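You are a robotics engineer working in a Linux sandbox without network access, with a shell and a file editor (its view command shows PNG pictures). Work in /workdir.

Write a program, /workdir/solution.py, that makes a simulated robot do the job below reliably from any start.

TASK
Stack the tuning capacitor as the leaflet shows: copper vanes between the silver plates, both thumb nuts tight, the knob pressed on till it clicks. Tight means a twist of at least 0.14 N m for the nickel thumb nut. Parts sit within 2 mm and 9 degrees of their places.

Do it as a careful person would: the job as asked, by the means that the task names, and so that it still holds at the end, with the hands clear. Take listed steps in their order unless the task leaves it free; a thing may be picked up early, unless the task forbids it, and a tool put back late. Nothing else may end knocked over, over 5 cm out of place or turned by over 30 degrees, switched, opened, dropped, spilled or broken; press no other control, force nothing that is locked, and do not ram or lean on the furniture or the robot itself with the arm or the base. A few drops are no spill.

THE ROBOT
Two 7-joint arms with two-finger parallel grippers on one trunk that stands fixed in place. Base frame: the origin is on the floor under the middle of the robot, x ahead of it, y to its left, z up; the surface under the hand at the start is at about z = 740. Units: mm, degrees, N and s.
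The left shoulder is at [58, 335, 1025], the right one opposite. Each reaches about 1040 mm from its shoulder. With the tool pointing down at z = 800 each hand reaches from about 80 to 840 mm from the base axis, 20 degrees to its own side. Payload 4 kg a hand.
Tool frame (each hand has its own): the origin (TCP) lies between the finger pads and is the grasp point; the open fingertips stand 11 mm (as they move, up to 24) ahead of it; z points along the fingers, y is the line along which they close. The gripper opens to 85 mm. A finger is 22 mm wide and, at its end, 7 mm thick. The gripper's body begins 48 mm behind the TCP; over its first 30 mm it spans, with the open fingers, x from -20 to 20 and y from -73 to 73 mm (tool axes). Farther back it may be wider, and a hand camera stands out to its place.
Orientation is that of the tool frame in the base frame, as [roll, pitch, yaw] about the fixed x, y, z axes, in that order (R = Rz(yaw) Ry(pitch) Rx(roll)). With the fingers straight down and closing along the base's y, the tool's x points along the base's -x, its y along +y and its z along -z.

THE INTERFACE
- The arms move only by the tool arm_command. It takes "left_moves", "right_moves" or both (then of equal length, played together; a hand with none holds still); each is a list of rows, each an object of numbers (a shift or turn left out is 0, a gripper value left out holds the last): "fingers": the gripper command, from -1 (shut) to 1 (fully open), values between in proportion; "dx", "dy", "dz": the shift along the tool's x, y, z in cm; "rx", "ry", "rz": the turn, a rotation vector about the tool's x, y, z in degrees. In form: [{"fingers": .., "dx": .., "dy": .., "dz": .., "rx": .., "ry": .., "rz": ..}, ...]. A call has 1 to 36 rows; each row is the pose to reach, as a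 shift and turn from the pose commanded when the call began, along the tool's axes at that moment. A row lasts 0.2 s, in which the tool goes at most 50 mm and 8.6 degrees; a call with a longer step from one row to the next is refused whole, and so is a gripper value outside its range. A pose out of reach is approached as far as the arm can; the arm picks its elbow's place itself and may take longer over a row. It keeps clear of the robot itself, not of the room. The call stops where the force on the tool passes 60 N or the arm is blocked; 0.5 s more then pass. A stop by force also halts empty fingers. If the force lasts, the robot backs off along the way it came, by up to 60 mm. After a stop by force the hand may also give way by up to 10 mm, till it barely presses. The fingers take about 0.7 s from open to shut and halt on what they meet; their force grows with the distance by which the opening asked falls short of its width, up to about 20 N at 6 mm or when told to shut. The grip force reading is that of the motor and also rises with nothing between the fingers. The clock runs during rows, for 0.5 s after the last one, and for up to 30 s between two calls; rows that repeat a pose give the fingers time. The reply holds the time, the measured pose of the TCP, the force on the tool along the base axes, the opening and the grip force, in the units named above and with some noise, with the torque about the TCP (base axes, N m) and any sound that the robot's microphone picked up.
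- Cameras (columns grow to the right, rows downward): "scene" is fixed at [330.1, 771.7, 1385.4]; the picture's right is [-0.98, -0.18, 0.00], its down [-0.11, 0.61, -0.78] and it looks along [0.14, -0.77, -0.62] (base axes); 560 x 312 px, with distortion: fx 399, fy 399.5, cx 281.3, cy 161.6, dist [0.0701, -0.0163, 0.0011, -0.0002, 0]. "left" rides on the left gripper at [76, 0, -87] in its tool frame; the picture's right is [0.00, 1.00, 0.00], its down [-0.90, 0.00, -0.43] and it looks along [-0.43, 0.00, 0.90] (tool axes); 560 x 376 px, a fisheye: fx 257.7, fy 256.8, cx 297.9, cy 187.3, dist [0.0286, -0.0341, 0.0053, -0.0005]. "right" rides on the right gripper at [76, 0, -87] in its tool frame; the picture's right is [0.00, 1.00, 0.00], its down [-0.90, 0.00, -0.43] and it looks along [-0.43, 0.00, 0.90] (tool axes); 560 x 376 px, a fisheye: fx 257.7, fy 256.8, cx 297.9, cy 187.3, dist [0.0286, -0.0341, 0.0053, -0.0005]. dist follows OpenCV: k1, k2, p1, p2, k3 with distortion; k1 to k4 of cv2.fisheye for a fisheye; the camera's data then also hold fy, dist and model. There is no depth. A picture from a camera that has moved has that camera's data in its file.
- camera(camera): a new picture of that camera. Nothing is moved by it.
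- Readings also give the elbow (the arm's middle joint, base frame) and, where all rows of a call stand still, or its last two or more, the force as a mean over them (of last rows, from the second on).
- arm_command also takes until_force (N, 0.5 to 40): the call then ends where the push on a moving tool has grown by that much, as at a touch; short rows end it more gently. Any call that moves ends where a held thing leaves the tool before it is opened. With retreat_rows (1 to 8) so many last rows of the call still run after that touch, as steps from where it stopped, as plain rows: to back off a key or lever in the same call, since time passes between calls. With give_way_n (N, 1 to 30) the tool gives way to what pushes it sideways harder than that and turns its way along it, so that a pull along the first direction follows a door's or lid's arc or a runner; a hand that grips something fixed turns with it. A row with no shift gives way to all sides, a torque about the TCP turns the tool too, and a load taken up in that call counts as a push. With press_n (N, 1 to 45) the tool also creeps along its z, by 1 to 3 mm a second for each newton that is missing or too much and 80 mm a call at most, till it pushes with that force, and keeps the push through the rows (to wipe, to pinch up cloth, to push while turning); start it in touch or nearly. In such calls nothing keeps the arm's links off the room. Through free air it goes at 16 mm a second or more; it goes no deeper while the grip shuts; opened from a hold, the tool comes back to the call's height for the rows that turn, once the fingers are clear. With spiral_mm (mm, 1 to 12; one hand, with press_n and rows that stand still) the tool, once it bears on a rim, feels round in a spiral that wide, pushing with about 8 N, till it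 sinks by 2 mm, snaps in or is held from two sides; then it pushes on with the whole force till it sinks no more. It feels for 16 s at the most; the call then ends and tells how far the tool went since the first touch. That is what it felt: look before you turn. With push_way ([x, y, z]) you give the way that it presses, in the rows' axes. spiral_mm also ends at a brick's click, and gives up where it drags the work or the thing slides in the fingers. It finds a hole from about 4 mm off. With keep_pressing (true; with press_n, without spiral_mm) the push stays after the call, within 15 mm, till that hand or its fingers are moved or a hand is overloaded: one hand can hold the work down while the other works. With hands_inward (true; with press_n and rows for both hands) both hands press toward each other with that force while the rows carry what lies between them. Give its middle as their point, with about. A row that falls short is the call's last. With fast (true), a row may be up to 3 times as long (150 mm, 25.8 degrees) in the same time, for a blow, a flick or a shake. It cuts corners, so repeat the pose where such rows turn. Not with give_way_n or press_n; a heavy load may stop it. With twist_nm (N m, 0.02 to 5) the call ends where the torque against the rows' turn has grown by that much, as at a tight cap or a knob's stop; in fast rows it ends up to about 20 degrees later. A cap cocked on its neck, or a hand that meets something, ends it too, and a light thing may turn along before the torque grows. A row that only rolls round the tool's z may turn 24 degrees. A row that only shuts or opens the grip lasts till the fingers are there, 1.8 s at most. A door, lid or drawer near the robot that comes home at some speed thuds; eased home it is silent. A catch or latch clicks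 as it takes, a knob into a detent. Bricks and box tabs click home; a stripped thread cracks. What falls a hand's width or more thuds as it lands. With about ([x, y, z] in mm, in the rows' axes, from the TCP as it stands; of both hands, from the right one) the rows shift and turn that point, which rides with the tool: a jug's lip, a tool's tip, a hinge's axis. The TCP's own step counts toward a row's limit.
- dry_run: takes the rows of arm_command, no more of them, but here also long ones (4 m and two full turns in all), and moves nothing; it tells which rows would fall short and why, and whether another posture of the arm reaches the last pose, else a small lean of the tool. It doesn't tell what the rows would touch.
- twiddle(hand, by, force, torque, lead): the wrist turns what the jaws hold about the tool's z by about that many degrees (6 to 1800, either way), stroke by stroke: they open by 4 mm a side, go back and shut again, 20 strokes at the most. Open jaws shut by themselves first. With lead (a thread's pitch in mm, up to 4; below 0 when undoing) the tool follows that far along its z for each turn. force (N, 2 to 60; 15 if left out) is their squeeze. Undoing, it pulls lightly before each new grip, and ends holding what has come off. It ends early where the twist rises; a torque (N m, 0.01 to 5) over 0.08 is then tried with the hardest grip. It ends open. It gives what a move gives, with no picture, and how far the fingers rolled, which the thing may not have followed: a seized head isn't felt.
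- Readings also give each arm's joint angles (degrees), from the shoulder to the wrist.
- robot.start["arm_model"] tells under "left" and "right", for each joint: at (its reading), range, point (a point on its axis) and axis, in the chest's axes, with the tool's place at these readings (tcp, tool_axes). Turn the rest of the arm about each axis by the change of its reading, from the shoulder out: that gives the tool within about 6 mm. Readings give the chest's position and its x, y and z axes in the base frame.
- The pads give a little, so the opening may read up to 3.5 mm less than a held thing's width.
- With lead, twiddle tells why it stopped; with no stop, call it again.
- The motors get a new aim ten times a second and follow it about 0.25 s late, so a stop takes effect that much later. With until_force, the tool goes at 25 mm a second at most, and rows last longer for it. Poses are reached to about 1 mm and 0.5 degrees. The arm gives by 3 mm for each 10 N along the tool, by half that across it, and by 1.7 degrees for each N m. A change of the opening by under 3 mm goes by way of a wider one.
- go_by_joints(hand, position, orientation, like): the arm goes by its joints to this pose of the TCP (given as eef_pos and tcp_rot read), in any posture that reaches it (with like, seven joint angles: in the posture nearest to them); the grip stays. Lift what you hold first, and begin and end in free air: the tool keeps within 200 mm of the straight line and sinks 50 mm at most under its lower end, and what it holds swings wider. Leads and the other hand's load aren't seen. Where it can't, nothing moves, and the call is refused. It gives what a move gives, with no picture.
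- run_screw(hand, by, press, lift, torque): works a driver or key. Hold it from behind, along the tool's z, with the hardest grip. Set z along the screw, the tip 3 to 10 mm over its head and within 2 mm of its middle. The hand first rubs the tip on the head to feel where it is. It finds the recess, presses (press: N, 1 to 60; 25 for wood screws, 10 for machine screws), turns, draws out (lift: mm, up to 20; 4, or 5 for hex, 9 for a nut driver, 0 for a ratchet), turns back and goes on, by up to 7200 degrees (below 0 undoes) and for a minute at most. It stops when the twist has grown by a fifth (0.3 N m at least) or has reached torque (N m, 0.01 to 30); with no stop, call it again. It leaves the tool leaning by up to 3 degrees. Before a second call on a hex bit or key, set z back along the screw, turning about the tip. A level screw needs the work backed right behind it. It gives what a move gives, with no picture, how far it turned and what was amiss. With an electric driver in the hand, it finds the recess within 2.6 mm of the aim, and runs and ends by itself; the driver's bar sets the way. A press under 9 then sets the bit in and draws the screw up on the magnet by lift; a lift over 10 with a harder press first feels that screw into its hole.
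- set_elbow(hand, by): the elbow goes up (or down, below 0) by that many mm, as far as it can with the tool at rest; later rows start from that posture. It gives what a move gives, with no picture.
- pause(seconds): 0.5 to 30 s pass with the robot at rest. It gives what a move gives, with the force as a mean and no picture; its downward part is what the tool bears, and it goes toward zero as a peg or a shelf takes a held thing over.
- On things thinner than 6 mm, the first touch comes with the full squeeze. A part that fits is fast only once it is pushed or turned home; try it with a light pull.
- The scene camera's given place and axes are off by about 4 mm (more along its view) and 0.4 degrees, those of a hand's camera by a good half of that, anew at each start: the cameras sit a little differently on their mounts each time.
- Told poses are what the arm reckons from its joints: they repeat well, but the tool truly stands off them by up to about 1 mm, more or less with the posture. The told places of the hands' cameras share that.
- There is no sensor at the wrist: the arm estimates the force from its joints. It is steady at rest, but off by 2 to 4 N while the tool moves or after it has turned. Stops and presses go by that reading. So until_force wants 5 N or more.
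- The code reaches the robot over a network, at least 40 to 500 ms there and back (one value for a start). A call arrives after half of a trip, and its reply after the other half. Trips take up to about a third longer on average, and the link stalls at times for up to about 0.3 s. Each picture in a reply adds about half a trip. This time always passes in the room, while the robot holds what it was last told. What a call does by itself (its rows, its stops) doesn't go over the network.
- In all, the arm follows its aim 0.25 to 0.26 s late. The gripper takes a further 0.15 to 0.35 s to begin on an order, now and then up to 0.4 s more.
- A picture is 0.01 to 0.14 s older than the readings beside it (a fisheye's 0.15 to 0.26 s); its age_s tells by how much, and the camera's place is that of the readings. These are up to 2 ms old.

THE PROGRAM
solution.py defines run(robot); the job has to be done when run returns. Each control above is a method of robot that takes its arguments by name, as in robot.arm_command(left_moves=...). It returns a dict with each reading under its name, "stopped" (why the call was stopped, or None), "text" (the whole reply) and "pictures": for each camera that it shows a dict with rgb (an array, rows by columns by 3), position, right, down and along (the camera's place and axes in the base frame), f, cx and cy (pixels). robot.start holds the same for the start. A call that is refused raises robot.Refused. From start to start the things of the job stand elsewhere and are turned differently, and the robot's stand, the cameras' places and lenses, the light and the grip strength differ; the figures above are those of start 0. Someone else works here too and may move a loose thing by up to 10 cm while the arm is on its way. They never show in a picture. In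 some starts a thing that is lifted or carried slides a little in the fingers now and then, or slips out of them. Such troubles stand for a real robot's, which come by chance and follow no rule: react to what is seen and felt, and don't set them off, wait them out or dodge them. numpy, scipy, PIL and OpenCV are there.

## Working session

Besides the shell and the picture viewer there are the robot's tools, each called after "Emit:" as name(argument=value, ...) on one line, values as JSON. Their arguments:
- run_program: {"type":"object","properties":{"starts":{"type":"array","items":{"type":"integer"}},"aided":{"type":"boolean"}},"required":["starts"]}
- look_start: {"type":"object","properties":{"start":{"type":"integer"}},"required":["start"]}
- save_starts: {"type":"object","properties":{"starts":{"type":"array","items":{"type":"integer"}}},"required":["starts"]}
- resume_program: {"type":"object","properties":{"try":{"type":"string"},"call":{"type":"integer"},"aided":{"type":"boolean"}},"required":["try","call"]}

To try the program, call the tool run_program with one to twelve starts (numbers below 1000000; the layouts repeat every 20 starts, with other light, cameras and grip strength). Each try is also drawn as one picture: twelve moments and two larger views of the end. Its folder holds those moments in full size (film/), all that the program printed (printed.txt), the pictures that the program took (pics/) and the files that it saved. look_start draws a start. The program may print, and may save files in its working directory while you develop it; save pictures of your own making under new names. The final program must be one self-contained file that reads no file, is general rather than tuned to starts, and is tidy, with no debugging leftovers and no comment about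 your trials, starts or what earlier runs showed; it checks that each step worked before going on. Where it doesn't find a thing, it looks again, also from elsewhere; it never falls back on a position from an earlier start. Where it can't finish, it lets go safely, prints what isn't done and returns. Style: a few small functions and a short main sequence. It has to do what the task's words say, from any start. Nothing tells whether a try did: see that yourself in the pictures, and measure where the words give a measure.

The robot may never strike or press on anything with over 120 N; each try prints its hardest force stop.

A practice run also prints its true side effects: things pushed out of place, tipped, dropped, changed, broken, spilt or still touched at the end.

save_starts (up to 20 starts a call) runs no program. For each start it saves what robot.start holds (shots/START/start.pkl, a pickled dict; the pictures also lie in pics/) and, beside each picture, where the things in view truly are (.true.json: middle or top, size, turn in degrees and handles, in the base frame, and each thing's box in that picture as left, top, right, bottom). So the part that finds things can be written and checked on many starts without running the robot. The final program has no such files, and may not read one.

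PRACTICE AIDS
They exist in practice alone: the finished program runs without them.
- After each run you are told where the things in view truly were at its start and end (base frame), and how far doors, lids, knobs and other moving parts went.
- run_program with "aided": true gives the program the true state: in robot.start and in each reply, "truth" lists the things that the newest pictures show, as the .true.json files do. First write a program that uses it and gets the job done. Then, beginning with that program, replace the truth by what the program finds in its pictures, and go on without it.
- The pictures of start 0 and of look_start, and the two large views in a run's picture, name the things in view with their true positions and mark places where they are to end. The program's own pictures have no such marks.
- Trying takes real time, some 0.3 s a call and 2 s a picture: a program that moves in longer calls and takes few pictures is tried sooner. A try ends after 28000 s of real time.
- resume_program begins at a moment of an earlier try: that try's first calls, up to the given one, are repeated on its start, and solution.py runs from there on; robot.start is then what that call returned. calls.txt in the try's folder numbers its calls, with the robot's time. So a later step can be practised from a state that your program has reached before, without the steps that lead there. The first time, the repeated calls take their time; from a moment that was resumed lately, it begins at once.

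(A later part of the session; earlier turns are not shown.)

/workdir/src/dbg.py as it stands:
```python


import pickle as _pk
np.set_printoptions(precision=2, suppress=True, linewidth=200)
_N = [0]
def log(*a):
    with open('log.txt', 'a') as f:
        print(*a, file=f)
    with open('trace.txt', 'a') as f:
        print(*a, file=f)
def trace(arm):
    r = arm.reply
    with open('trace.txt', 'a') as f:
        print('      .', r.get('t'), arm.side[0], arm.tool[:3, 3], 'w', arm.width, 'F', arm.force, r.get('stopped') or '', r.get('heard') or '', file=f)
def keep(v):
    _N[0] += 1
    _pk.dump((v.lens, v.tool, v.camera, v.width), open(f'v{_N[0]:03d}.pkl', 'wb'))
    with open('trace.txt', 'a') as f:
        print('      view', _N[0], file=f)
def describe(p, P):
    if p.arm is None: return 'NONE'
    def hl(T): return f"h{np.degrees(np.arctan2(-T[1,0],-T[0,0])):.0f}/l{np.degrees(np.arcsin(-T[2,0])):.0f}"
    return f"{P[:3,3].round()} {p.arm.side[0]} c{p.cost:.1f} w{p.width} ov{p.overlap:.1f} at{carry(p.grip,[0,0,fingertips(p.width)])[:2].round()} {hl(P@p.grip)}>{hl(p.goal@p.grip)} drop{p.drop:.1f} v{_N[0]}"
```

```bash
cd /workdir && ls && wc -l src/*.py && cat build.py ed.py && cat x_turn.py x_c1.py
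```

```text
base0.py
build.py
cams.pkl
dbg.py
dev.py
ed.py
exp.py
expb.py
kin0.py
lg.py
lib0.py
old
old2
old3
old4
old5
pics
reach.py
run2.py
run3.py
run4.py
runs
s1.py
s2.py
s3.py
s4.py
sc.pkl
scenes.py
shapefit.py
shots
sm.py
solution.py
src
start0
t1.py
t10.py
t11.py
t12.py
t13.py
t14.py
t15.py
t16.py
t17.py
t18.py
t19.py
t2.py
t20.py
t21.py
t22.py
t23.py
t24.py
t25.py
t3.py
t30.py
t31.py
t32.py
t33.py
t34.py
t4.py
t5.py
t6.py
t7.py
t8.py
t9.py
v
vs.pkl
x1.py
x2.py
x3.py
x4.pkl
x_c1.py
x_drop.py
x_flat.py
x_lying.py
x_odd.py
x_turn.py
  186 src/chart.py
  207 src/core.py
   23 src/dbg.py
  464 src/job.py
  103 src/parts.py
  219 src/plan.py
  116 src/vis.py
 1318 total
import sys
s=''.join(open(f'src/{n}.py').read() for n in 'core vis parts chart plan job'.split())
if 'final' in sys.argv:
    s=''.join(l for l in s.splitlines(True) if not l.rstrip().endswith('# dev'))
else:
    s+=open('src/dbg.py').read()
    for extra in sys.argv[1:]: s+='\n'+open(extra).read()
open('solution.py','w').write(s); compile(s,'solution.py','exec'); print(len(s.splitlines()),'lines')
def sub(f,a,b,n=1):
    f='src/'+f+'.py' if '.' not in f else f
    s=open(f).read(); assert s.count(a)==n,(f,a,s.count(a)); open(f,'w').write(s.replace(a,b))
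def run(robot):
    """Dev: topple parts, then right them with the program's own means."""
    job = Job(robot)
    job.stack, job.todo = job.todo[:STACKED], job.todo[STACKED:]
    job.survey()
    rng = np.random.default_rng(int(robot.start['pictures']['left']['f'] * 100))
    for kind, tip, high in TRIALS:
        seat = next(s.pose for s in job.todo if s.kind is kind)
        tipped = False
        for attempt in range(8):
            mine = [p for p in job.parts if p.kind.name == kind.name]
            odd = [p for p in mine if p.kind.tip]
            print(kind.name, len(mine), [(p.kind.family.index(p.kind), p.pose[:3, 3].round().tolist()) for p in odd], end=' ')
            try:
                if odd:
                    tipped = True
                    log('STEP', STACKED, kind.name, attempt, job.arm.reply['t'])
                    job.fetch(odd[0], seat)
                elif tipped or not mine:
                    print('DONE' if len(mine) == sum(s.kind is kind for s in job.todo) else 'LOST'); break
                else:
                    part = mine[rng.integers(len(mine))]
                    job.parts = [o for o in job.parts if o is not part]
                    job.relief.stand(job.things(), part.pose)
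                    old, kind.tip = kind.holds, tip
                    if kind is VANE: kind.holds = [old[0]._replace(headings=(0, 20, -20, 40, -40))]
                    try: plan = plan_tipping(job.arms, job.relief, part)
                    finally: kind.holds, kind.tip = old, 0
                    log('topple', kind.name, describe(plan, part.pose))
                    job.ready(plan.arm)
                    seen, views = job.inspect(kind, [part.pose], plan.grip)
                    job.pick(seen, plan, views)
                    T = plan.goal @ plan.grip
                    if high: job.go_above(T); job.arm.feel(raised(T, high), 5, 10); job.release()
                    else: job.set_down(T)
                    print('toppled')
            except Mishap as e:
                print('MISHAP', e); log('MISHAP', e)
                if attempt > 1 and 'cannot take' in str(e) and not odd: break
            job.let_go(); job.survey()
    job.finish()
STACKED, TRIALS = 0, [(VANE, 75, 0), (VANE, 75, 0)]
```

```bash
cd /workdir && cat src/core.py src/parts.py
```

```text
"""Stacks a tuning capacitor: plates, spacers and vanes, then the top plate, two thumb nuts and the knob."""
from collections import Counter, namedtuple
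from contextlib import suppress
from functools import lru_cache, partial
from itertools import islice, product

import cv2
import numpy as np
from scipy.ndimage import grey_erosion
from scipy.spatial import ConvexHull
from scipy.spatial.transform import Rotation


class Mishap(Exception):
    """A step did not go as planned."""


# ---------------------------------------------------------------- poses (mm, degrees)

UP = np.array([0.0, 0.0, 1.0])
inv = np.linalg.inv


def turn(axis, degrees):
    return Rotation.from_euler(axis, degrees, degrees=True).as_matrix()


def pose(place=(0, 0, 0), axes=np.eye(3)):
    T = np.eye(4)
    T[:3, :3], T[:3, 3] = axes, place
    return T


def nudge(v):
    """The pose of a shift (mm) and a rotation vector (degrees)."""
    return pose(v[:3], Rotation.from_rotvec(v[3:6], degrees=True).as_matrix())


def twist(T):
    return np.r_[T[:3, 3], Rotation.from_matrix(T[:3, :3]).as_rotvec(degrees=True)]


def carry(T, points):
    return np.asarray(points, float) @ T[:3, :3].T + T[:3, 3]


def raised(T, by):
    return pose(by * UP) @ T


def at_height(T, z):
    return raised(T, z - T[2, 3])


def yaw_of(T):
    return np.degrees(np.arctan2(T[1, 0], T[0, 0]))


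def tilt_of(T):
    return np.degrees(np.arccos(min(abs(T[2, 2]), 1)))


def turned(T, yaw):
    return T @ pose(axes=turn('z', yaw))


# ---------------------------------------------------------------- the robot

def downward(heading, lean=0.0):
    """Tool axes for fingers that point down, the hand camera looking along the heading."""
    return turn('z', heading) @ turn('y', 180 - lean)


def steep(T):
    """A tool pose with a strong lean taken out: on its way by the joints the tool would swing low."""
    lean = np.degrees(np.arctan2(T[2, 0], -T[2, 2]))
    return T @ pose(axes=turn('y', -lean)) if abs(lean) > 40 else T


def fingertips(width):
    """How far the fingertips stand ahead of the TCP at an opening."""
    return np.sqrt(57.5 ** 2 - (width / 2 - 5.5) ** 2) - 33.3


def finger_blocks(width):
    """The fingers as blocks in the tool frame: half size along x, span along y, span along z."""
    y, z = width / 2, fingertips(width)
    return [(11, (y, y + 7), (z - 38, z)), (10, (y + 6, y + 13), (z - 38, z - 6)),
            (14, (y, y + 27), (z - 46, z - 37)), (14, (y, y + 31), (z - 56, z - 45)), (20, (y, y / 2 + 49), (z - 72, z - 52))]


class View:
    """A hand camera's picture, with the camera's pose."""

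    def __init__(self, picture, tool, width, mount):
        self.lens, self.tool, self.width = picture, tool, width
        self.rgb = picture['rgb'].astype(np.float32)
        axes = Rotation.from_matrix(np.c_[picture['right'], picture['down'], picture['along']]).as_matrix()
        self.told = pose(picture['position'], axes)
        self.camera = self.told @ mount
        self.open = np.zeros(self.rgb.shape[:2], np.uint8)
        cv2.circle(self.open, (int(picture['cx']), int(picture['cy'])), 278, 1, -1)
        cv2.rectangle(self.open, (0, 0), self.open.shape[::-1], 0, 8)
        self.open[325:] = 0
        for half, ys, zs in finger_blocks(width):
            for side in (1, -1):
                corners = [(x, side * y, z) for x in (-half, 0, half) for y in ys for z in np.linspace(*zs, 3)]
                hull = cv2.convexHull(self.project(carry(tool, corners)).round().astype(np.int32))
                cv2.fillConvexPoly(self.open, hull, 0)
                cv2.polylines(self.open, [hull], True, 0, 3)

    def project(self, points, camera=None):
        q = carry(inv(self.camera if camera is None else camera), points)
        r = np.hypot(q[..., 0], q[..., 1]) + 1e-9
        a = np.arctan2(r, q[..., 2])
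        a = np.where(a < 1.4, a * np.polyval([*self.lens['dist'][::-1], 1], a * a), 9) / r
        return np.stack([self.lens['cx'] + self.lens['f'] * a * q[..., 0],
                         self.lens['cy'] + self.lens['fy'] * a * q[..., 1]], -1)

    def clear(self, pixels):
        """Which pixels show the room, not the picture's border or the gripper."""
        u, v = np.clip(np.nan_to_num(pixels), 0, np.array(self.open.shape[::-1]) - 1).astype(int).T
        return self.open[v, u].T > 0

    def sample(self, pixels, image=None):
        return cv2.remap(self.rgb if image is None else image, pixels.astype(np.float32), None, cv2.INTER_CUBIC)


class Arm:
    UPPER, FORE, HAND = 420.8, 314.3, 309.6

    def __init__(self, robot, side):
        self.robot, self.side = robot, side
        self.sign = 1 if side == 'left' else -1
        self.shoulder = np.array([60.0, 330.0 * self.sign, 1025.0])
        self.mount = np.eye(4)
        self.park = pose([380, 480 * self.sign, 1080], downward(-90 * self.sign))
        self.calibrated = self.clicked = False
        self.read(robot.start)

    def read(self, reply, aim=None):
        self.reply, self.stopped = reply, reply.get('stopped')
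        self.clicked |= 'snap' in str(reply.get('heard'))
        self.tool = pose(reply[self.side + '_eef_pos'], turn('xyz', reply[self.side + '_tcp_rot']))
        self.width, self.squeeze = reply[self.side + '_width'], reply[self.side + '_finger_force']
        self.force = np.array(reply[self.side + '_ft_force'])  # dev
        kept = aim is not None and not self.stopped and np.abs(twist(inv(aim) @ self.tool)).max() < 2
        self.aim = aim if kept else self.tool
        trace(self)  # dev
        return reply

    def call(self, control, aim=None, **arguments):
        """Use one of the robot's controls; a refused call may have moved the arm, so it is read anew."""
        try:
            return self.read(control(**arguments), aim)
        except self.robot.Refused as refusal:
            self.read(self.robot.pause(seconds=0.5), self.aim)
            raise Mishap(f'refused: {refusal}') from None

    def posture(self, T):
        """Elbow-up joint angles for a tool pose, or None where it is out of easy reach."""
        w = T[:3, 3] - self.HAND * T[:3, 2] - self.shoulder
        span = np.linalg.norm(w)
        if not 262 < span < 728:
            return None
        azimuth = np.degrees(np.arctan2(w[1], w[0]))
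        elbow = np.degrees(np.arccos((span ** 2 - self.UPPER ** 2 - self.FORE ** 2) / (2 * self.UPPER * self.FORE)))
        upper = np.degrees(np.arccos(w[2] / span) - np.arcsin(self.FORE * np.sin(np.radians(elbow)) / span))
        M = turn('yz', [upper + elbow, azimuth]).T @ T[:3, :3]
        a, b, c = np.degrees([np.arctan2(M[1, 2], M[0, 2]), np.arccos(min(M[2, 2], 1)), np.arctan2(-M[2, 1], M[2, 0])])
        q = np.array([-azimuth * self.sign, upper, 0, elbow, a * self.sign, b, c * self.sign])
        return q if abs(a) < 80 and 12 < b < 112 and abs(c) < 168 else None

    def travel(self, T):
        like = self.posture(T)
        if like is None:
            raise Mishap('a place is out of reach')
        angles = Rotation.from_matrix(T[:3, :3]).as_euler('xyz', degrees=True)
        self.call(self.robot.go_by_joints, T, hand=self.side, position=T[:3, 3].tolist(), orientation=angles.tolist(),
                  like=like.tolist())

    def move(self, T, step=30.0, rest=0, **options):
        """A straight move to a tool pose, step mm a row."""
        v = twist(inv(self.aim) @ T)
        n = int(np.clip(np.ceil(max(np.linalg.norm(v[:3]) / step, np.linalg.norm(v[3:]) / 8)), 1, 36 - rest))
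        shares = [(i + 1) / n for i in range(n)] + [1] * rest
        rows = [dict(zip(('dx', 'dy', 'dz', 'rx', 'ry', 'rz'), (s * v / [10, 10, 10, 1, 1, 1]).tolist())) for s in shares]
        self.call(self.robot.arm_command, T, **{self.side + '_moves': rows}, **options)

    def feel(self, T, step, force):
        """Move toward a pose till the tool touches; a stop counts as a touch only if it comes again at once."""
        for attempt in range(3):
            height = self.tool[2, 3]
            self.move(T, step, until_force=force)
            if not self.stopped or (attempt and self.tool[2, 3] > height - 2):
                return

    def fingers(self, width):
        rows = [{'fingers': float(np.clip(width / 42.5 - 1, -1, 1))}]
        self.call(self.robot.arm_command, self.aim, **{self.side + '_moves': rows})

    def look(self):
        reply = self.robot.camera(camera=self.side)
        if self.side + '_eef_pos' in reply:
            self.read(reply, self.aim)
        keep(View(reply['pictures'][self.side], self.tool, self.width, self.mount))  # dev
        return View(reply['pictures'][self.side], self.tool, self.width, self.mount)


# ---------------------------------------------------------------- the kit (x runs from the shaft to the rods)

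TABLE, MAT, RAIL = 740.0, 751.0, 760.4
RODS, SHAFT, ROD_TOP, SHAFT_TOP, BASE_TOP = [(15, 45), (15, -45)], (-13, 0), 100.5, 103.0, 21.3
ALL_ROUND = range(0, 360, 15)

Hold = namedtuple('Hold', 'x ys top deepest width headings')
Part = namedtuple('Part', 'kind pose')


def mirrored(half):
    return np.array([(x, -y) for x, y in half[::-1]] + half, float)


class Kind:
    """A kind of part: its body as (outline, height) pairs, its edges, the height of the plainest ones, and its holds.

    A part that lies wrongly is a kind of its own; tip is the tool's lean at which it is let go to right it.
    """

    def __init__(self, name, solids, edges, level, holds=(), round_=False, tip=0):
        self.name, self.solids, self.edges, self.level = name, solids, np.vstack(edges), level
        self.holds, self.round, self.tip, self.family, self.on_rim = holds, round_, tip, [self], False
        self.outline = solids[0][0]
        self.hull = np.array([(*corner, z) for outline, top in solids for corner in outline for z in (0, top)])
        self.radius = np.linalg.norm(self.outline, axis=1).max()

    def add_toppled(self, angle, edges, level, holds, tip):
        """Add a way to lie after a fall, turned over by an angle; the edges are given as on the upright part."""
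        T = pose(axes=turn('yz', [angle, 180])) @ pose(-self.hull[:, 2].max() / 2 * UP)
        T = raised(T, -carry(T, self.hull)[:, 2].min())
        hull, edges, R = carry(T, self.hull), np.vstack(edges), T[:3, :3].T
        edges = np.c_[carry(T, edges[:, :3]), edges[:, 3:6] @ R, -edges[:, 6:9], edges[:, 9:12] @ R, edges[:, 12]]
        solid = hull[ConvexHull(hull[:, :2]).vertices, :2], hull[:, 2].max()
        kind = Kind(self.name, [solid], [edges], level, holds, angle == 180, tip)
        kind.hull, kind.family, kind.on_rim = hull, self.family, angle < 135
        self.family.append(kind)


MAT_OUTLINE = box(164.7, 280)
MAT_EDGES = rim(MAT_OUTLINE, 0, BLUE, pitch=6, trim=4)
COLLARS = [(RODS[0], 6.9, 31.8), (RODS[1], 6.9, 31.8), (SHAFT, 9.4, 37.8)]
COLLAR_EDGES = np.vstack([edges for c, r, z in COLLARS for edges in (
    ring(r, z + 0.7, c, WARM, FAR), ring(r, BASE_TOP, c, WARM, NEAR), post(r, 22, 31, c, WARM))])
FRAME = Kind('frame', [(box(53, 72), BASE_TOP), *[(circle(r, c), z) for c, r, z in COLLARS],
                       *[(circle(3, c), ROD_TOP) for c in RODS], (circle(3.5, SHAFT), SHAFT_TOP)],
             [rim(box(45.3, 64.3), 17.6, LIGHT, FAR, bulge=3.6, trim=3), rim(box(48.7, 67.6), 14.8, LIGHT, NEAR, trim=4),
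              *[ring(2, ROD_TOP, c) for c in RODS], ring(2, SHAFT_TOP, SHAFT),
              *[post(3, 87.5, 98.5, c) for c in (*RODS, SHAFT)]], 15)

PLATE_OUTLINE = mirrored([(20.1, 36.1), (6.2, 53.1), (-16, 53.1)])
PLATE = Kind('silver plate', [(PLATE_OUTLINE, 1.5)],
             [rim(PLATE_OUTLINE, 1.5, trim=1), ring(3.1, 1.5, (0, 45)), ring(3.1, 1.5, (0, -45))], 1.5,
             [Hold(2, (0, 4, -4, 8, -8, 14, -14, 23, -23, 26, -26), 1.5, -6.5, 36, (90, -90))])

VANE_OUTLINE = np.vstack([circle(42.1, n=25, start=-90, end=90), [(-9.1, 8), (-9.1, -8)]])
VANE = Kind('copper vane', [(VANE_OUTLINE, 1.8), (circle(9.5), 11.5)],
            [rim(VANE_OUTLINE, 1.8, pitch=2.5), ring(9.5, 11.9), rim(box(3.1, 3.1), 11.9, DARK, pitch=1, trim=0.7)], 1.8,
            [Hold(0, (0,), 11.9, 3, 19, ALL_ROUND)])

TOP_OUTLINE = mirrored([(10.1, 54.9), (-13.8, 54.9), (-40.8, 13)])
TOP = Kind('top plate', [(TOP_OUTLINE, 6), (circle(8.1, (-28, 0)), 13)],
           [rim(TOP_OUTLINE, 6, seen=FAR, trim=1), rim(TOP_OUTLINE, 0, seen=NEAR, trim=1), ring(3.4, 6, (0, 45)),
            ring(3.4, 6, (0, -45)), ring(8.1, 13, (-28, 0), WARM), ring(3.2, 13, (-28, 0), DARK)], 6,
           [Hold(-15.4, (0, 6, -6, 12, -12), 6, -6.5, 51, (90, -90)), Hold(-28, (0,), 13, 6.8, 16.2, ALL_ROUND)])

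SPACER = Kind('spacer', [(circle(6.6), 10)],
              [ring(6.6, 10), ring(3.7, 10, tone=DARK), ring(6.3, 0, seen=NEAR), post(6.4, 1, 9)], 10,
              [Hold(0, (0,), 10, 1, 13, ALL_ROUND)], True)
LYING = Kind('spacer', [(box(5.2, 6.6), 13)], [rim(box(5, 6.5), 9)], 9,
             [Hold(0, (0,), 6.5, 1, 13, (0, 180)), Hold(0, (0,), 11, 1, 11, (90, -90)), Hold(0, (0,), 4.5, 1, 14, range(0, 360, 5))],
             tip=35)
NUT = Kind('thumb nut', [(circle(11.5), 13.5)], [ring(10.95, 13.5), ring(3.03, 13.5, tone=DARK), ring(10.7, 0, seen=NEAR)],
           13.5, [Hold(0, (0,), 13.5, 2.5, 22, ALL_ROUND)], True)
KNOB = Kind('knob', [(circle(21), 2.5), (circle(15), 18.5)], [ring(20.9, 0.3, tone=DARK), ring(14.7, 17.8)], 8,
            [Hold(0, (0,), 18, 6, 30, ALL_ROUND)], True)

VANE.add_toppled(163, [rim(VANE_OUTLINE, 0, pitch=2.5), rim(box(3.1, 3.1), 0, DARK, pitch=1, trim=0.7)], 9,
                 [Hold(10, (7.5 * side,), 4.6, 0.6, 60, (-50 * side,)) for side in (1, -1)], 75)
TOP.add_toppled(167, [rim(TOP_OUTLINE, 0, seen=FAR, trim=1), rim(TOP_OUTLINE, 6, seen=NEAR, trim=1),
                      ring(3.4, 0, (0, 45)), ring(3.4, 0, (0, -45)), ring(3.2, 0, (-28, 0))], 10,
                [Hold(-14, (0,), 5.8, 0.6, 51, (90, -90))], 75)
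NUT.add_toppled(180, [ring(10.95, 4), ring(7, 0), ring(3.2, 0.5, tone=DARK)], 10,
                [Hold(0, (0,), 9.5, 0.6, 22, ALL_ROUND)], 55)
NUT.add_toppled(90, [ring(10.95, 13.5, seen=NEAR), ring(10.95, 4, seen=NEAR), post(10.95, 4.5, 13.5), ring(7, 0, seen=NEAR),
                     ring(10.95, 13.5, seen=ABOVE), ring(3.1, 13.5, seen=ABOVE), ring(3.1, 0, seen=BELOW)], 17,
                [Hold(-2, (0,), 11, 2, 22, (0,))], 45)
KNOB.add_toppled(180, [ring(20.9, 0, tone=DARK), ring(3.2, 0)], 18, [Hold(0, (0,), 17, 8, 42, ALL_ROUND)], 55)
KNOB.add_toppled(110, [ring(20.9, 0.3), ring(14.9, 18, seen=NEAR), post(14.9, 10, 18)], 20,
                 [Hold(8, (0,), 19, 9, 42, (0,))], 55)


def leaflet():
    """The parts in the leaflet's order, each with its seat on the frame."""
    for layer in range(4):
        z = 31.8 + 11.5 * layer
        yield Part(PLATE, pose([15, 0, z]))
        yield from (Part(SPACER, pose([*rod, z + 1.5])) for rod in RODS)
        yield Part(VANE, pose([*SHAFT, z + 6])) if layer < 3 else Part(TOP, pose([15, 0, z + 11.5]))
    yield from (Part(NUT, pose([*rod, 83.8])) for rod in RODS)
    yield Part(KNOB, pose([*SHAFT, 92.3]))
```

```bash
cd /workdir && cat src/plan.py
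```

```text
# ---------------------------------------------------------------- choosing a hold

PLAY, TRAVEL = 8, 905.0
BODY = [((-20, 20), (-67, 67), (-90, -48)), ((-38, 38), (-38, 38), (-130, -78)),
        ((-57, -28), (-30, 30), (-130, -86)), ((38, 97), (-30, 30), (-115, -82))]
WRIST = np.mgrid[-50:-49, -48:49:8, -360:-130:10].reshape(3, -1).T
SIGHT = np.linspace((8, 0, 4), (76, 0, -112), 30)

Plan = namedtuple('Plan', 'cost arm grip width overlap goal drop')
NO_PLAN = Plan(np.inf, None, None, 0, 0, None, 0)


@lru_cache(None)
def gripper_points(width):
    """Points all over the gripper as it shuts on a width."""
    blocks = BODY + [((-half, half), side * np.array(ys), zs)
                     for w in (width, width + PLAY) for half, ys, zs in finger_blocks(w) for side in (1, -1)]
    grids = [np.meshgrid(*[np.linspace(a, b, int(abs(b - a) / 5) + 2) for a, b in (xs, ys)], np.linspace(*zs, 3))
             for xs, ys, zs in blocks]
    return np.vstack([WRIST] + [np.stack(grid, -1).reshape(-1, 3) for grid in grids])


def disc(radius):
    return cv2.getStructuringElement(cv2.MORPH_ELLIPSE, (2 * radius + 1, 2 * radius + 1))


class Relief:
    """How high things stand on the bench: the table, the mat, the wooden rails on it and the known things."""

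    def __init__(self, views, mat, things, rests, failed):
        self.mat, self.rests, self.failed = mat, rests, failed
        self.chart = chart = Chart(views, mat[:2, 3], 400, RAIL)
        self.off_mat = beyond(MAT_OUTLINE, mat, chart.places)
        wood = (self.off_mat < -5) & (chart.blue < np.median(chart.blue[self.off_mat < 0]) - 0.21)
        known = cv2.dilate(self.draw(things), disc(3)) > 0
        rails = cv2.morphologyEx(np.uint8(wood & ~known), cv2.MORPH_OPEN, disc(1)) > 0
        self.ground = np.select([rails, self.off_mat < 0], [RAIL, MAT], TABLE).astype(np.float32)
        self.spare = ~(rails | known) & (self.off_mat < -5)

    def draw(self, things):
        heights = np.zeros(self.off_mat.shape, np.float32)
        tops = [carry(P, np.c_[outline, np.full(len(outline), z)]) for kind, P in things for outline, z in kind.solids]
        for top in sorted(tops, key=lambda top: top[:, 2].max()):
            cv2.fillPoly(heights, [np.int32(np.column_stack(self.chart.index(top)[::-1]))], top[:, 2].max())
        return heights

    def stand(self, things, wanted):
        """Put these things on the ground. The gripper is better not near them, nor farther off the mat than need be."""
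        self.heights = cv2.dilate(np.maximum(self.ground, self.draw(things)), disc(1))
        border = max(24, self.off_mat[self.chart.index(wanted[:3, 3])] + 13)
        unknown = TABLE + np.clip(10 * (self.off_mat - border), 0, 105)
        self.wary = np.maximum(cv2.GaussianBlur(cv2.dilate(self.heights, disc(3)), (0, 0), 1.5), unknown)

    def clearance(self, T, width):
        """How far the gripper must rise from a pose to be clear, and how crowded or ill-tried the place is then."""
        body, sight = carry(T, gripper_points(width)), carry(T, SIGHT)
        rise = max(0.0, np.max(self.heights[self.chart.index(body)] + 0.6 - body[:, 2]))
        points = np.vstack([body, sight])
        crowd = np.sqrt(np.clip(self.wary[self.chart.index(points)] - points[:, 2] - rise, 0, 10).sum()) / 25
        apart = np.array([np.abs(twist(inv(failed) @ raised(T, rise))).max() for failed in self.failed])
        return rise, crowd + 2 * np.sum(apart < 4) + 0.5 * np.sum(apart < 20)

    def free_rest(self, P):
        """Of the places where plates lay on their rails, the nearest one that is free."""
        free = [R for R in self.rests if self.heights[self.chart.index(carry(R, PLATE.edges[:, :3]))].max() < RAIL + 1]
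        return min(free, key=lambda R: np.linalg.norm((R - P)[:2, 3]), default=P)

    def free_spots(self, radius, count=3):
        room = cv2.distanceTransform(np.uint8(self.spare & (self.heights < MAT + 1)), cv2.DIST_L2, 5)
        for _ in range(count):
            cell = np.unravel_index(room.argmax(), room.shape)
            if room[cell] > radius:
                yield pose([*self.chart.places[cell], MAT])
            room[np.linalg.norm(self.chart.places - self.chart.places[cell], axis=2) < 300 / count] = 0


def strain(arm, T):
    """How awkward a tool pose and the way down to it are for an arm."""
    above, hand = at_height(T, TRAVEL), T[:2, 3]
    postures = [arm.posture(T), arm.posture(above)]
    if tilt_of(T) > 40:
        postures, hand = postures + [arm.posture(steep(above))], carry(T, [0, 0, -1.2 * arm.HAND])[:2]
    by_other_arm = np.linalg.norm(hand - arm.shoulder[:2] * (1, -1)) < 280
    if by_other_arm or hand[0] < 120 or not -0.65 < T[2, 0] < 0.97 or any(q is None for q in postures):
        return np.inf
    return 0.01 * (tilt_of(T) + sum(max(0, 35 - q[3], q[3] - 130) + (q[6] / 100) ** 4 for q in postures))


def holds(arms, relief, part, leans=(0, 10, -10, 20, -20)):
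    """All the ways to take a part where it lies, best first."""
    plans = []
    for hold, lean in product(part.kind.holds, leans):
        dip = np.sin(np.radians(lean))
        for y, aside, heading in product(hold.ys, (0, 5, -5, 8, -8) if hold.width < 15 or lean > 25 else (0,), hold.headings):
            grip = pose([hold.x, y, hold.deepest + 11 * abs(dip)], turn('z', heading)) @ pose([aside, 0, 0], downward(0, lean))
            grip = grip @ pose([0, 0, -fingertips(hold.width)])
            strains = [strain(arm, part.pose @ grip) + 0.4 * arms.index(arm) for arm in arms]
            if min(strains) < np.inf:
                rise, crowd = relief.clearance(part.pose @ grip, hold.width)
                overlap = hold.top - hold.deepest - rise - 11 * abs(dip) + aside * dip
                cost = 6 / max(overlap, 0.1) + max(4.5 - overlap, 0) + crowd + 0.008 * aside ** 2 + 0.005 * abs(y)
                plans += [Plan(cost + extra, arm, raised(grip, rise), hold.width, overlap, None, 0)
                          for arm, extra in zip(arms, strains) if extra < np.inf and overlap > 0.4 * (hold.top - hold.deepest)]
    return sorted(plans, key=lambda plan: plan.cost)


def best_plan(relief, start, takes, goals, most_drop):
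    """Of the ways to take a part, the one that also brings it best to one of the goals, or a little above it."""
    best = NO_PLAN
    for take in takes[:80]:
        for goal in goals:
            cost = take.cost + 0.06 * (3 - np.sum(start[:3, :3] * goal[:3, :3]))
            cost += strain(take.arm, goal @ take.grip) if cost < best.cost else np.inf
            if cost < best.cost:
                drop, crowd = relief.clearance(goal @ take.grip, take.width)
                cost += 0.03 * drop + 0.5 * crowd
                if drop <= most_drop and cost < best.cost:
                    best = take._replace(cost=cost, goal=goal, drop=drop)
    return best


def tip_under(kind):
    """The height of the tip that a kind of part goes over first."""
    return SHAFT_TOP if kind in (VANE, TOP, KNOB) else ROD_TOP


def plan_seating(arms, relief, part, S):
    if part.kind.tip:
        return NO_PLAN
    goals = [turned(S, yaw) for yaw in ALL_ROUND] if part.kind.round else [S]
    most_drop = max(MAT + tip_under(part.kind) - 10 - S[2, 3], 1)
    return best_plan(relief, part.pose, holds(arms, relief, part), goals, most_drop)


def plan_tipping(arms, relief, part):
    """A plan to take a part with the tool leaning one way and to let it go on a free spot, leaning the other way."""
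    kind, best = part.kind, NO_PLAN
    spots = [turned(spot, yaw) for spot in relief.free_spots(0.7 * kind.radius + 10, 8) for yaw in ALL_ROUND]
    for take in [take for take in holds(arms, relief, part, [30]) if kind is not LYING or abs(take.grip[1, 1]) > 0.99][:40]:
        tipped = pose(axes=downward(0, -kind.tip)) @ inv(take.grip)
        hull = carry(tipped, kind.hull)
        tipped = pose([-hull[:, 0].mean() - 0.4 * kind.radius, -hull[:, 1].mean(), -hull[:, 2].min()]) @ tipped
        if take.cost + 1 < best.cost:
            best = min(best, best_plan(relief, part.pose, [take], [spot @ tipped for spot in spots], 6), key=lambda plan: plan.cost)
    return best


def plan_move(arms, relief, part, S, direct):
    """A plan to lay a part so that it can be taken better: off-centre on its rails, the right way up, or on a free spot."""
    kind, P = part
    takes, choices = holds(arms, relief, part), []
    spots = [turned(spot, yaw) for spot in relief.free_spots(kind.radius + 10) for yaw in range(0, 360, 30)]
    if kind in (PLATE, TOP):
        shifted = ([turned(relief.free_rest(P) @ pose([0, y, 0]), yaw) for y in (17, -17) for yaw in (0, 180)] if kind is PLATE
                   else [P @ pose([x, 0, 0]) for x in (14, -14)])
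        better = [Q for Q in shifted if plan_seating(arms, relief, Part(kind, Q), S).overlap > direct.overlap + 1.5]
        choices.append(best_plan(relief, P, takes, better, 4))
    if kind.tip:
        choices.append(plan_tipping(arms, relief, part))
    if direct.arm is None:
        detour = best_plan(relief, P, takes, spots, 8 if kind in (PLATE, TOP) else 1)
        choices.append(detour._replace(cost=detour.cost + 2.5))
    return min(choices, key=lambda plan: plan.cost, default=NO_PLAN)


def plan_for(arms, relief, part, S):
    """The next thing to do with a part: (plan, whether it brings the part to its seat)."""
    direct, hold = plan_seating(arms, relief, part, S), part.kind.holds[0]
    move = plan_move(arms, relief, part, S, direct) if direct.overlap < 0.55 * (hold.top - hold.deepest) else NO_PLAN
    return (move, False) if move.arm else (direct, True)


def in_the_way(relief, grid, turns):
    """How much a plate and the gripper on it would run into, for each turn and each place of a grid on the mat."""
    cells, middle = relief.chart.index(carry(relief.mat, grid)), grid[29:60, 49:80]
    heights = relief.heights[cells]
    rails = cv2.morphologyEx(np.uint8(relief.ground[cells] > MAT), cv2.MORPH_CLOSE, np.ones((13, 1), np.uint8)) > 0
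    fixed = rails | (heights > MAT + 20) | (np.abs(grid[..., 1]) > MAT_OUTLINE.max())
    low = cv2.GaussianBlur((heights > np.where(relief.off_mat[cells] > 3, TABLE, MAT) + 1) + 10.0 * fixed, (0, 0), 1)
    shapes = [(low, PLATE.outline), (low, box(30, 9, (2, 0))), (30.0 * (heights > MAT + 50), box(66, 20, (2, 0)))]
    return np.array([sum(cv2.filter2D(things, -1, 1.0 * (beyond(outline, T, middle) < 4)) for things, outline in shapes)
                     for T in turns])


def way_to_edge(arms, relief, P):
    """The first poses on a plate's clearest way along the mat to a long side, where nearly half of it overhangs."""
    wide = 4.9 * np.mgrid[-44:45, -64:65, 0:1][..., 0].transpose(1, 2, 0)
    grid, turns = wide[12:-12], [pose(axes=turn('z', yaw)) for yaw in range(0, 360, 15)]
    reach = np.min([np.linalg.norm((carry(relief.mat, grid) - arm.shoulder)[..., :2], axis=2) for arm in arms], 0)
    hindrance = in_the_way(relief, wide, turns)
    toll = hindrance[:, 12:-12] + 0.1 + 20 * ((reach < 270) | (reach > 680))
    cost = np.full(toll.shape, 1e6)
    cost[6::12, [0, -1]] = 15 * (toll[6::12, [0, -1]] + hindrance[6::12, [8, -9]])
    steps = np.array(list(product((-1, 0, 1), repeat=3)))
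    lengths = np.linalg.norm(steps * (2, 1, 1), axis=1)
    for _ in range(90):
        wrapped = np.pad(cost, ((1, 1), (0, 0), (0, 0)), 'wrap')
        cost = np.minimum(cost, toll + grey_erosion(wrapped, structure=-lengths.reshape(3, 3, 3))[1:-1])
    here = inv(relief.mat) @ P
    cells = [np.round([yaw_of(here) / 15, *(here[:2, 3] - grid[0, 0, :2]) / 4.9]).astype(int)]
    for _ in range(12):
        near = np.ravel_multi_index((cells[-1] + steps).T, cost.shape, mode=('wrap', 'clip', 'clip'))
        cells.append(np.unravel_index(near[np.argmin(cost.flat[near] + lengths)], cost.shape))
    way = [relief.mat @ pose(grid[i, j]) @ turns[k] for k, i, j in dict.fromkeys(cells[1:])]
    return [pose([*P[:2, 3], MAT], turn('z', yaw_of(P))), *way]


def plan_slide(arms, relief, way):
    """The best way to pinch a plate, the fingertips on the mat, and to slide it through some poses."""
    best = NO_PLAN
    for arm, heading, lean, y in product(arms, (90, -90), (10, -10, 20, -20), (0, 14, -14, 26, -26)):
        grip = pose([2, y, 0.6 + 11 * abs(np.sin(np.radians(lean)))], downward(heading, lean)) @ pose([0, 0, -fingertips(36)])
        cost = 0.4 * arms.index(arm) + 0.01 * abs(y) + np.mean([strain(arm, Q @ grip) for Q in way])
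        if cost < best.cost:
            cost += sum(relief.clearance(way[0] @ grip, 36)) + 0.2 * np.mean([relief.clearance(Q @ grip, 36)[0] for Q in way])
            best = Plan(cost, arm, grip, 36, 0, way[-1], 0) if cost < best.cost else best
    return best
```

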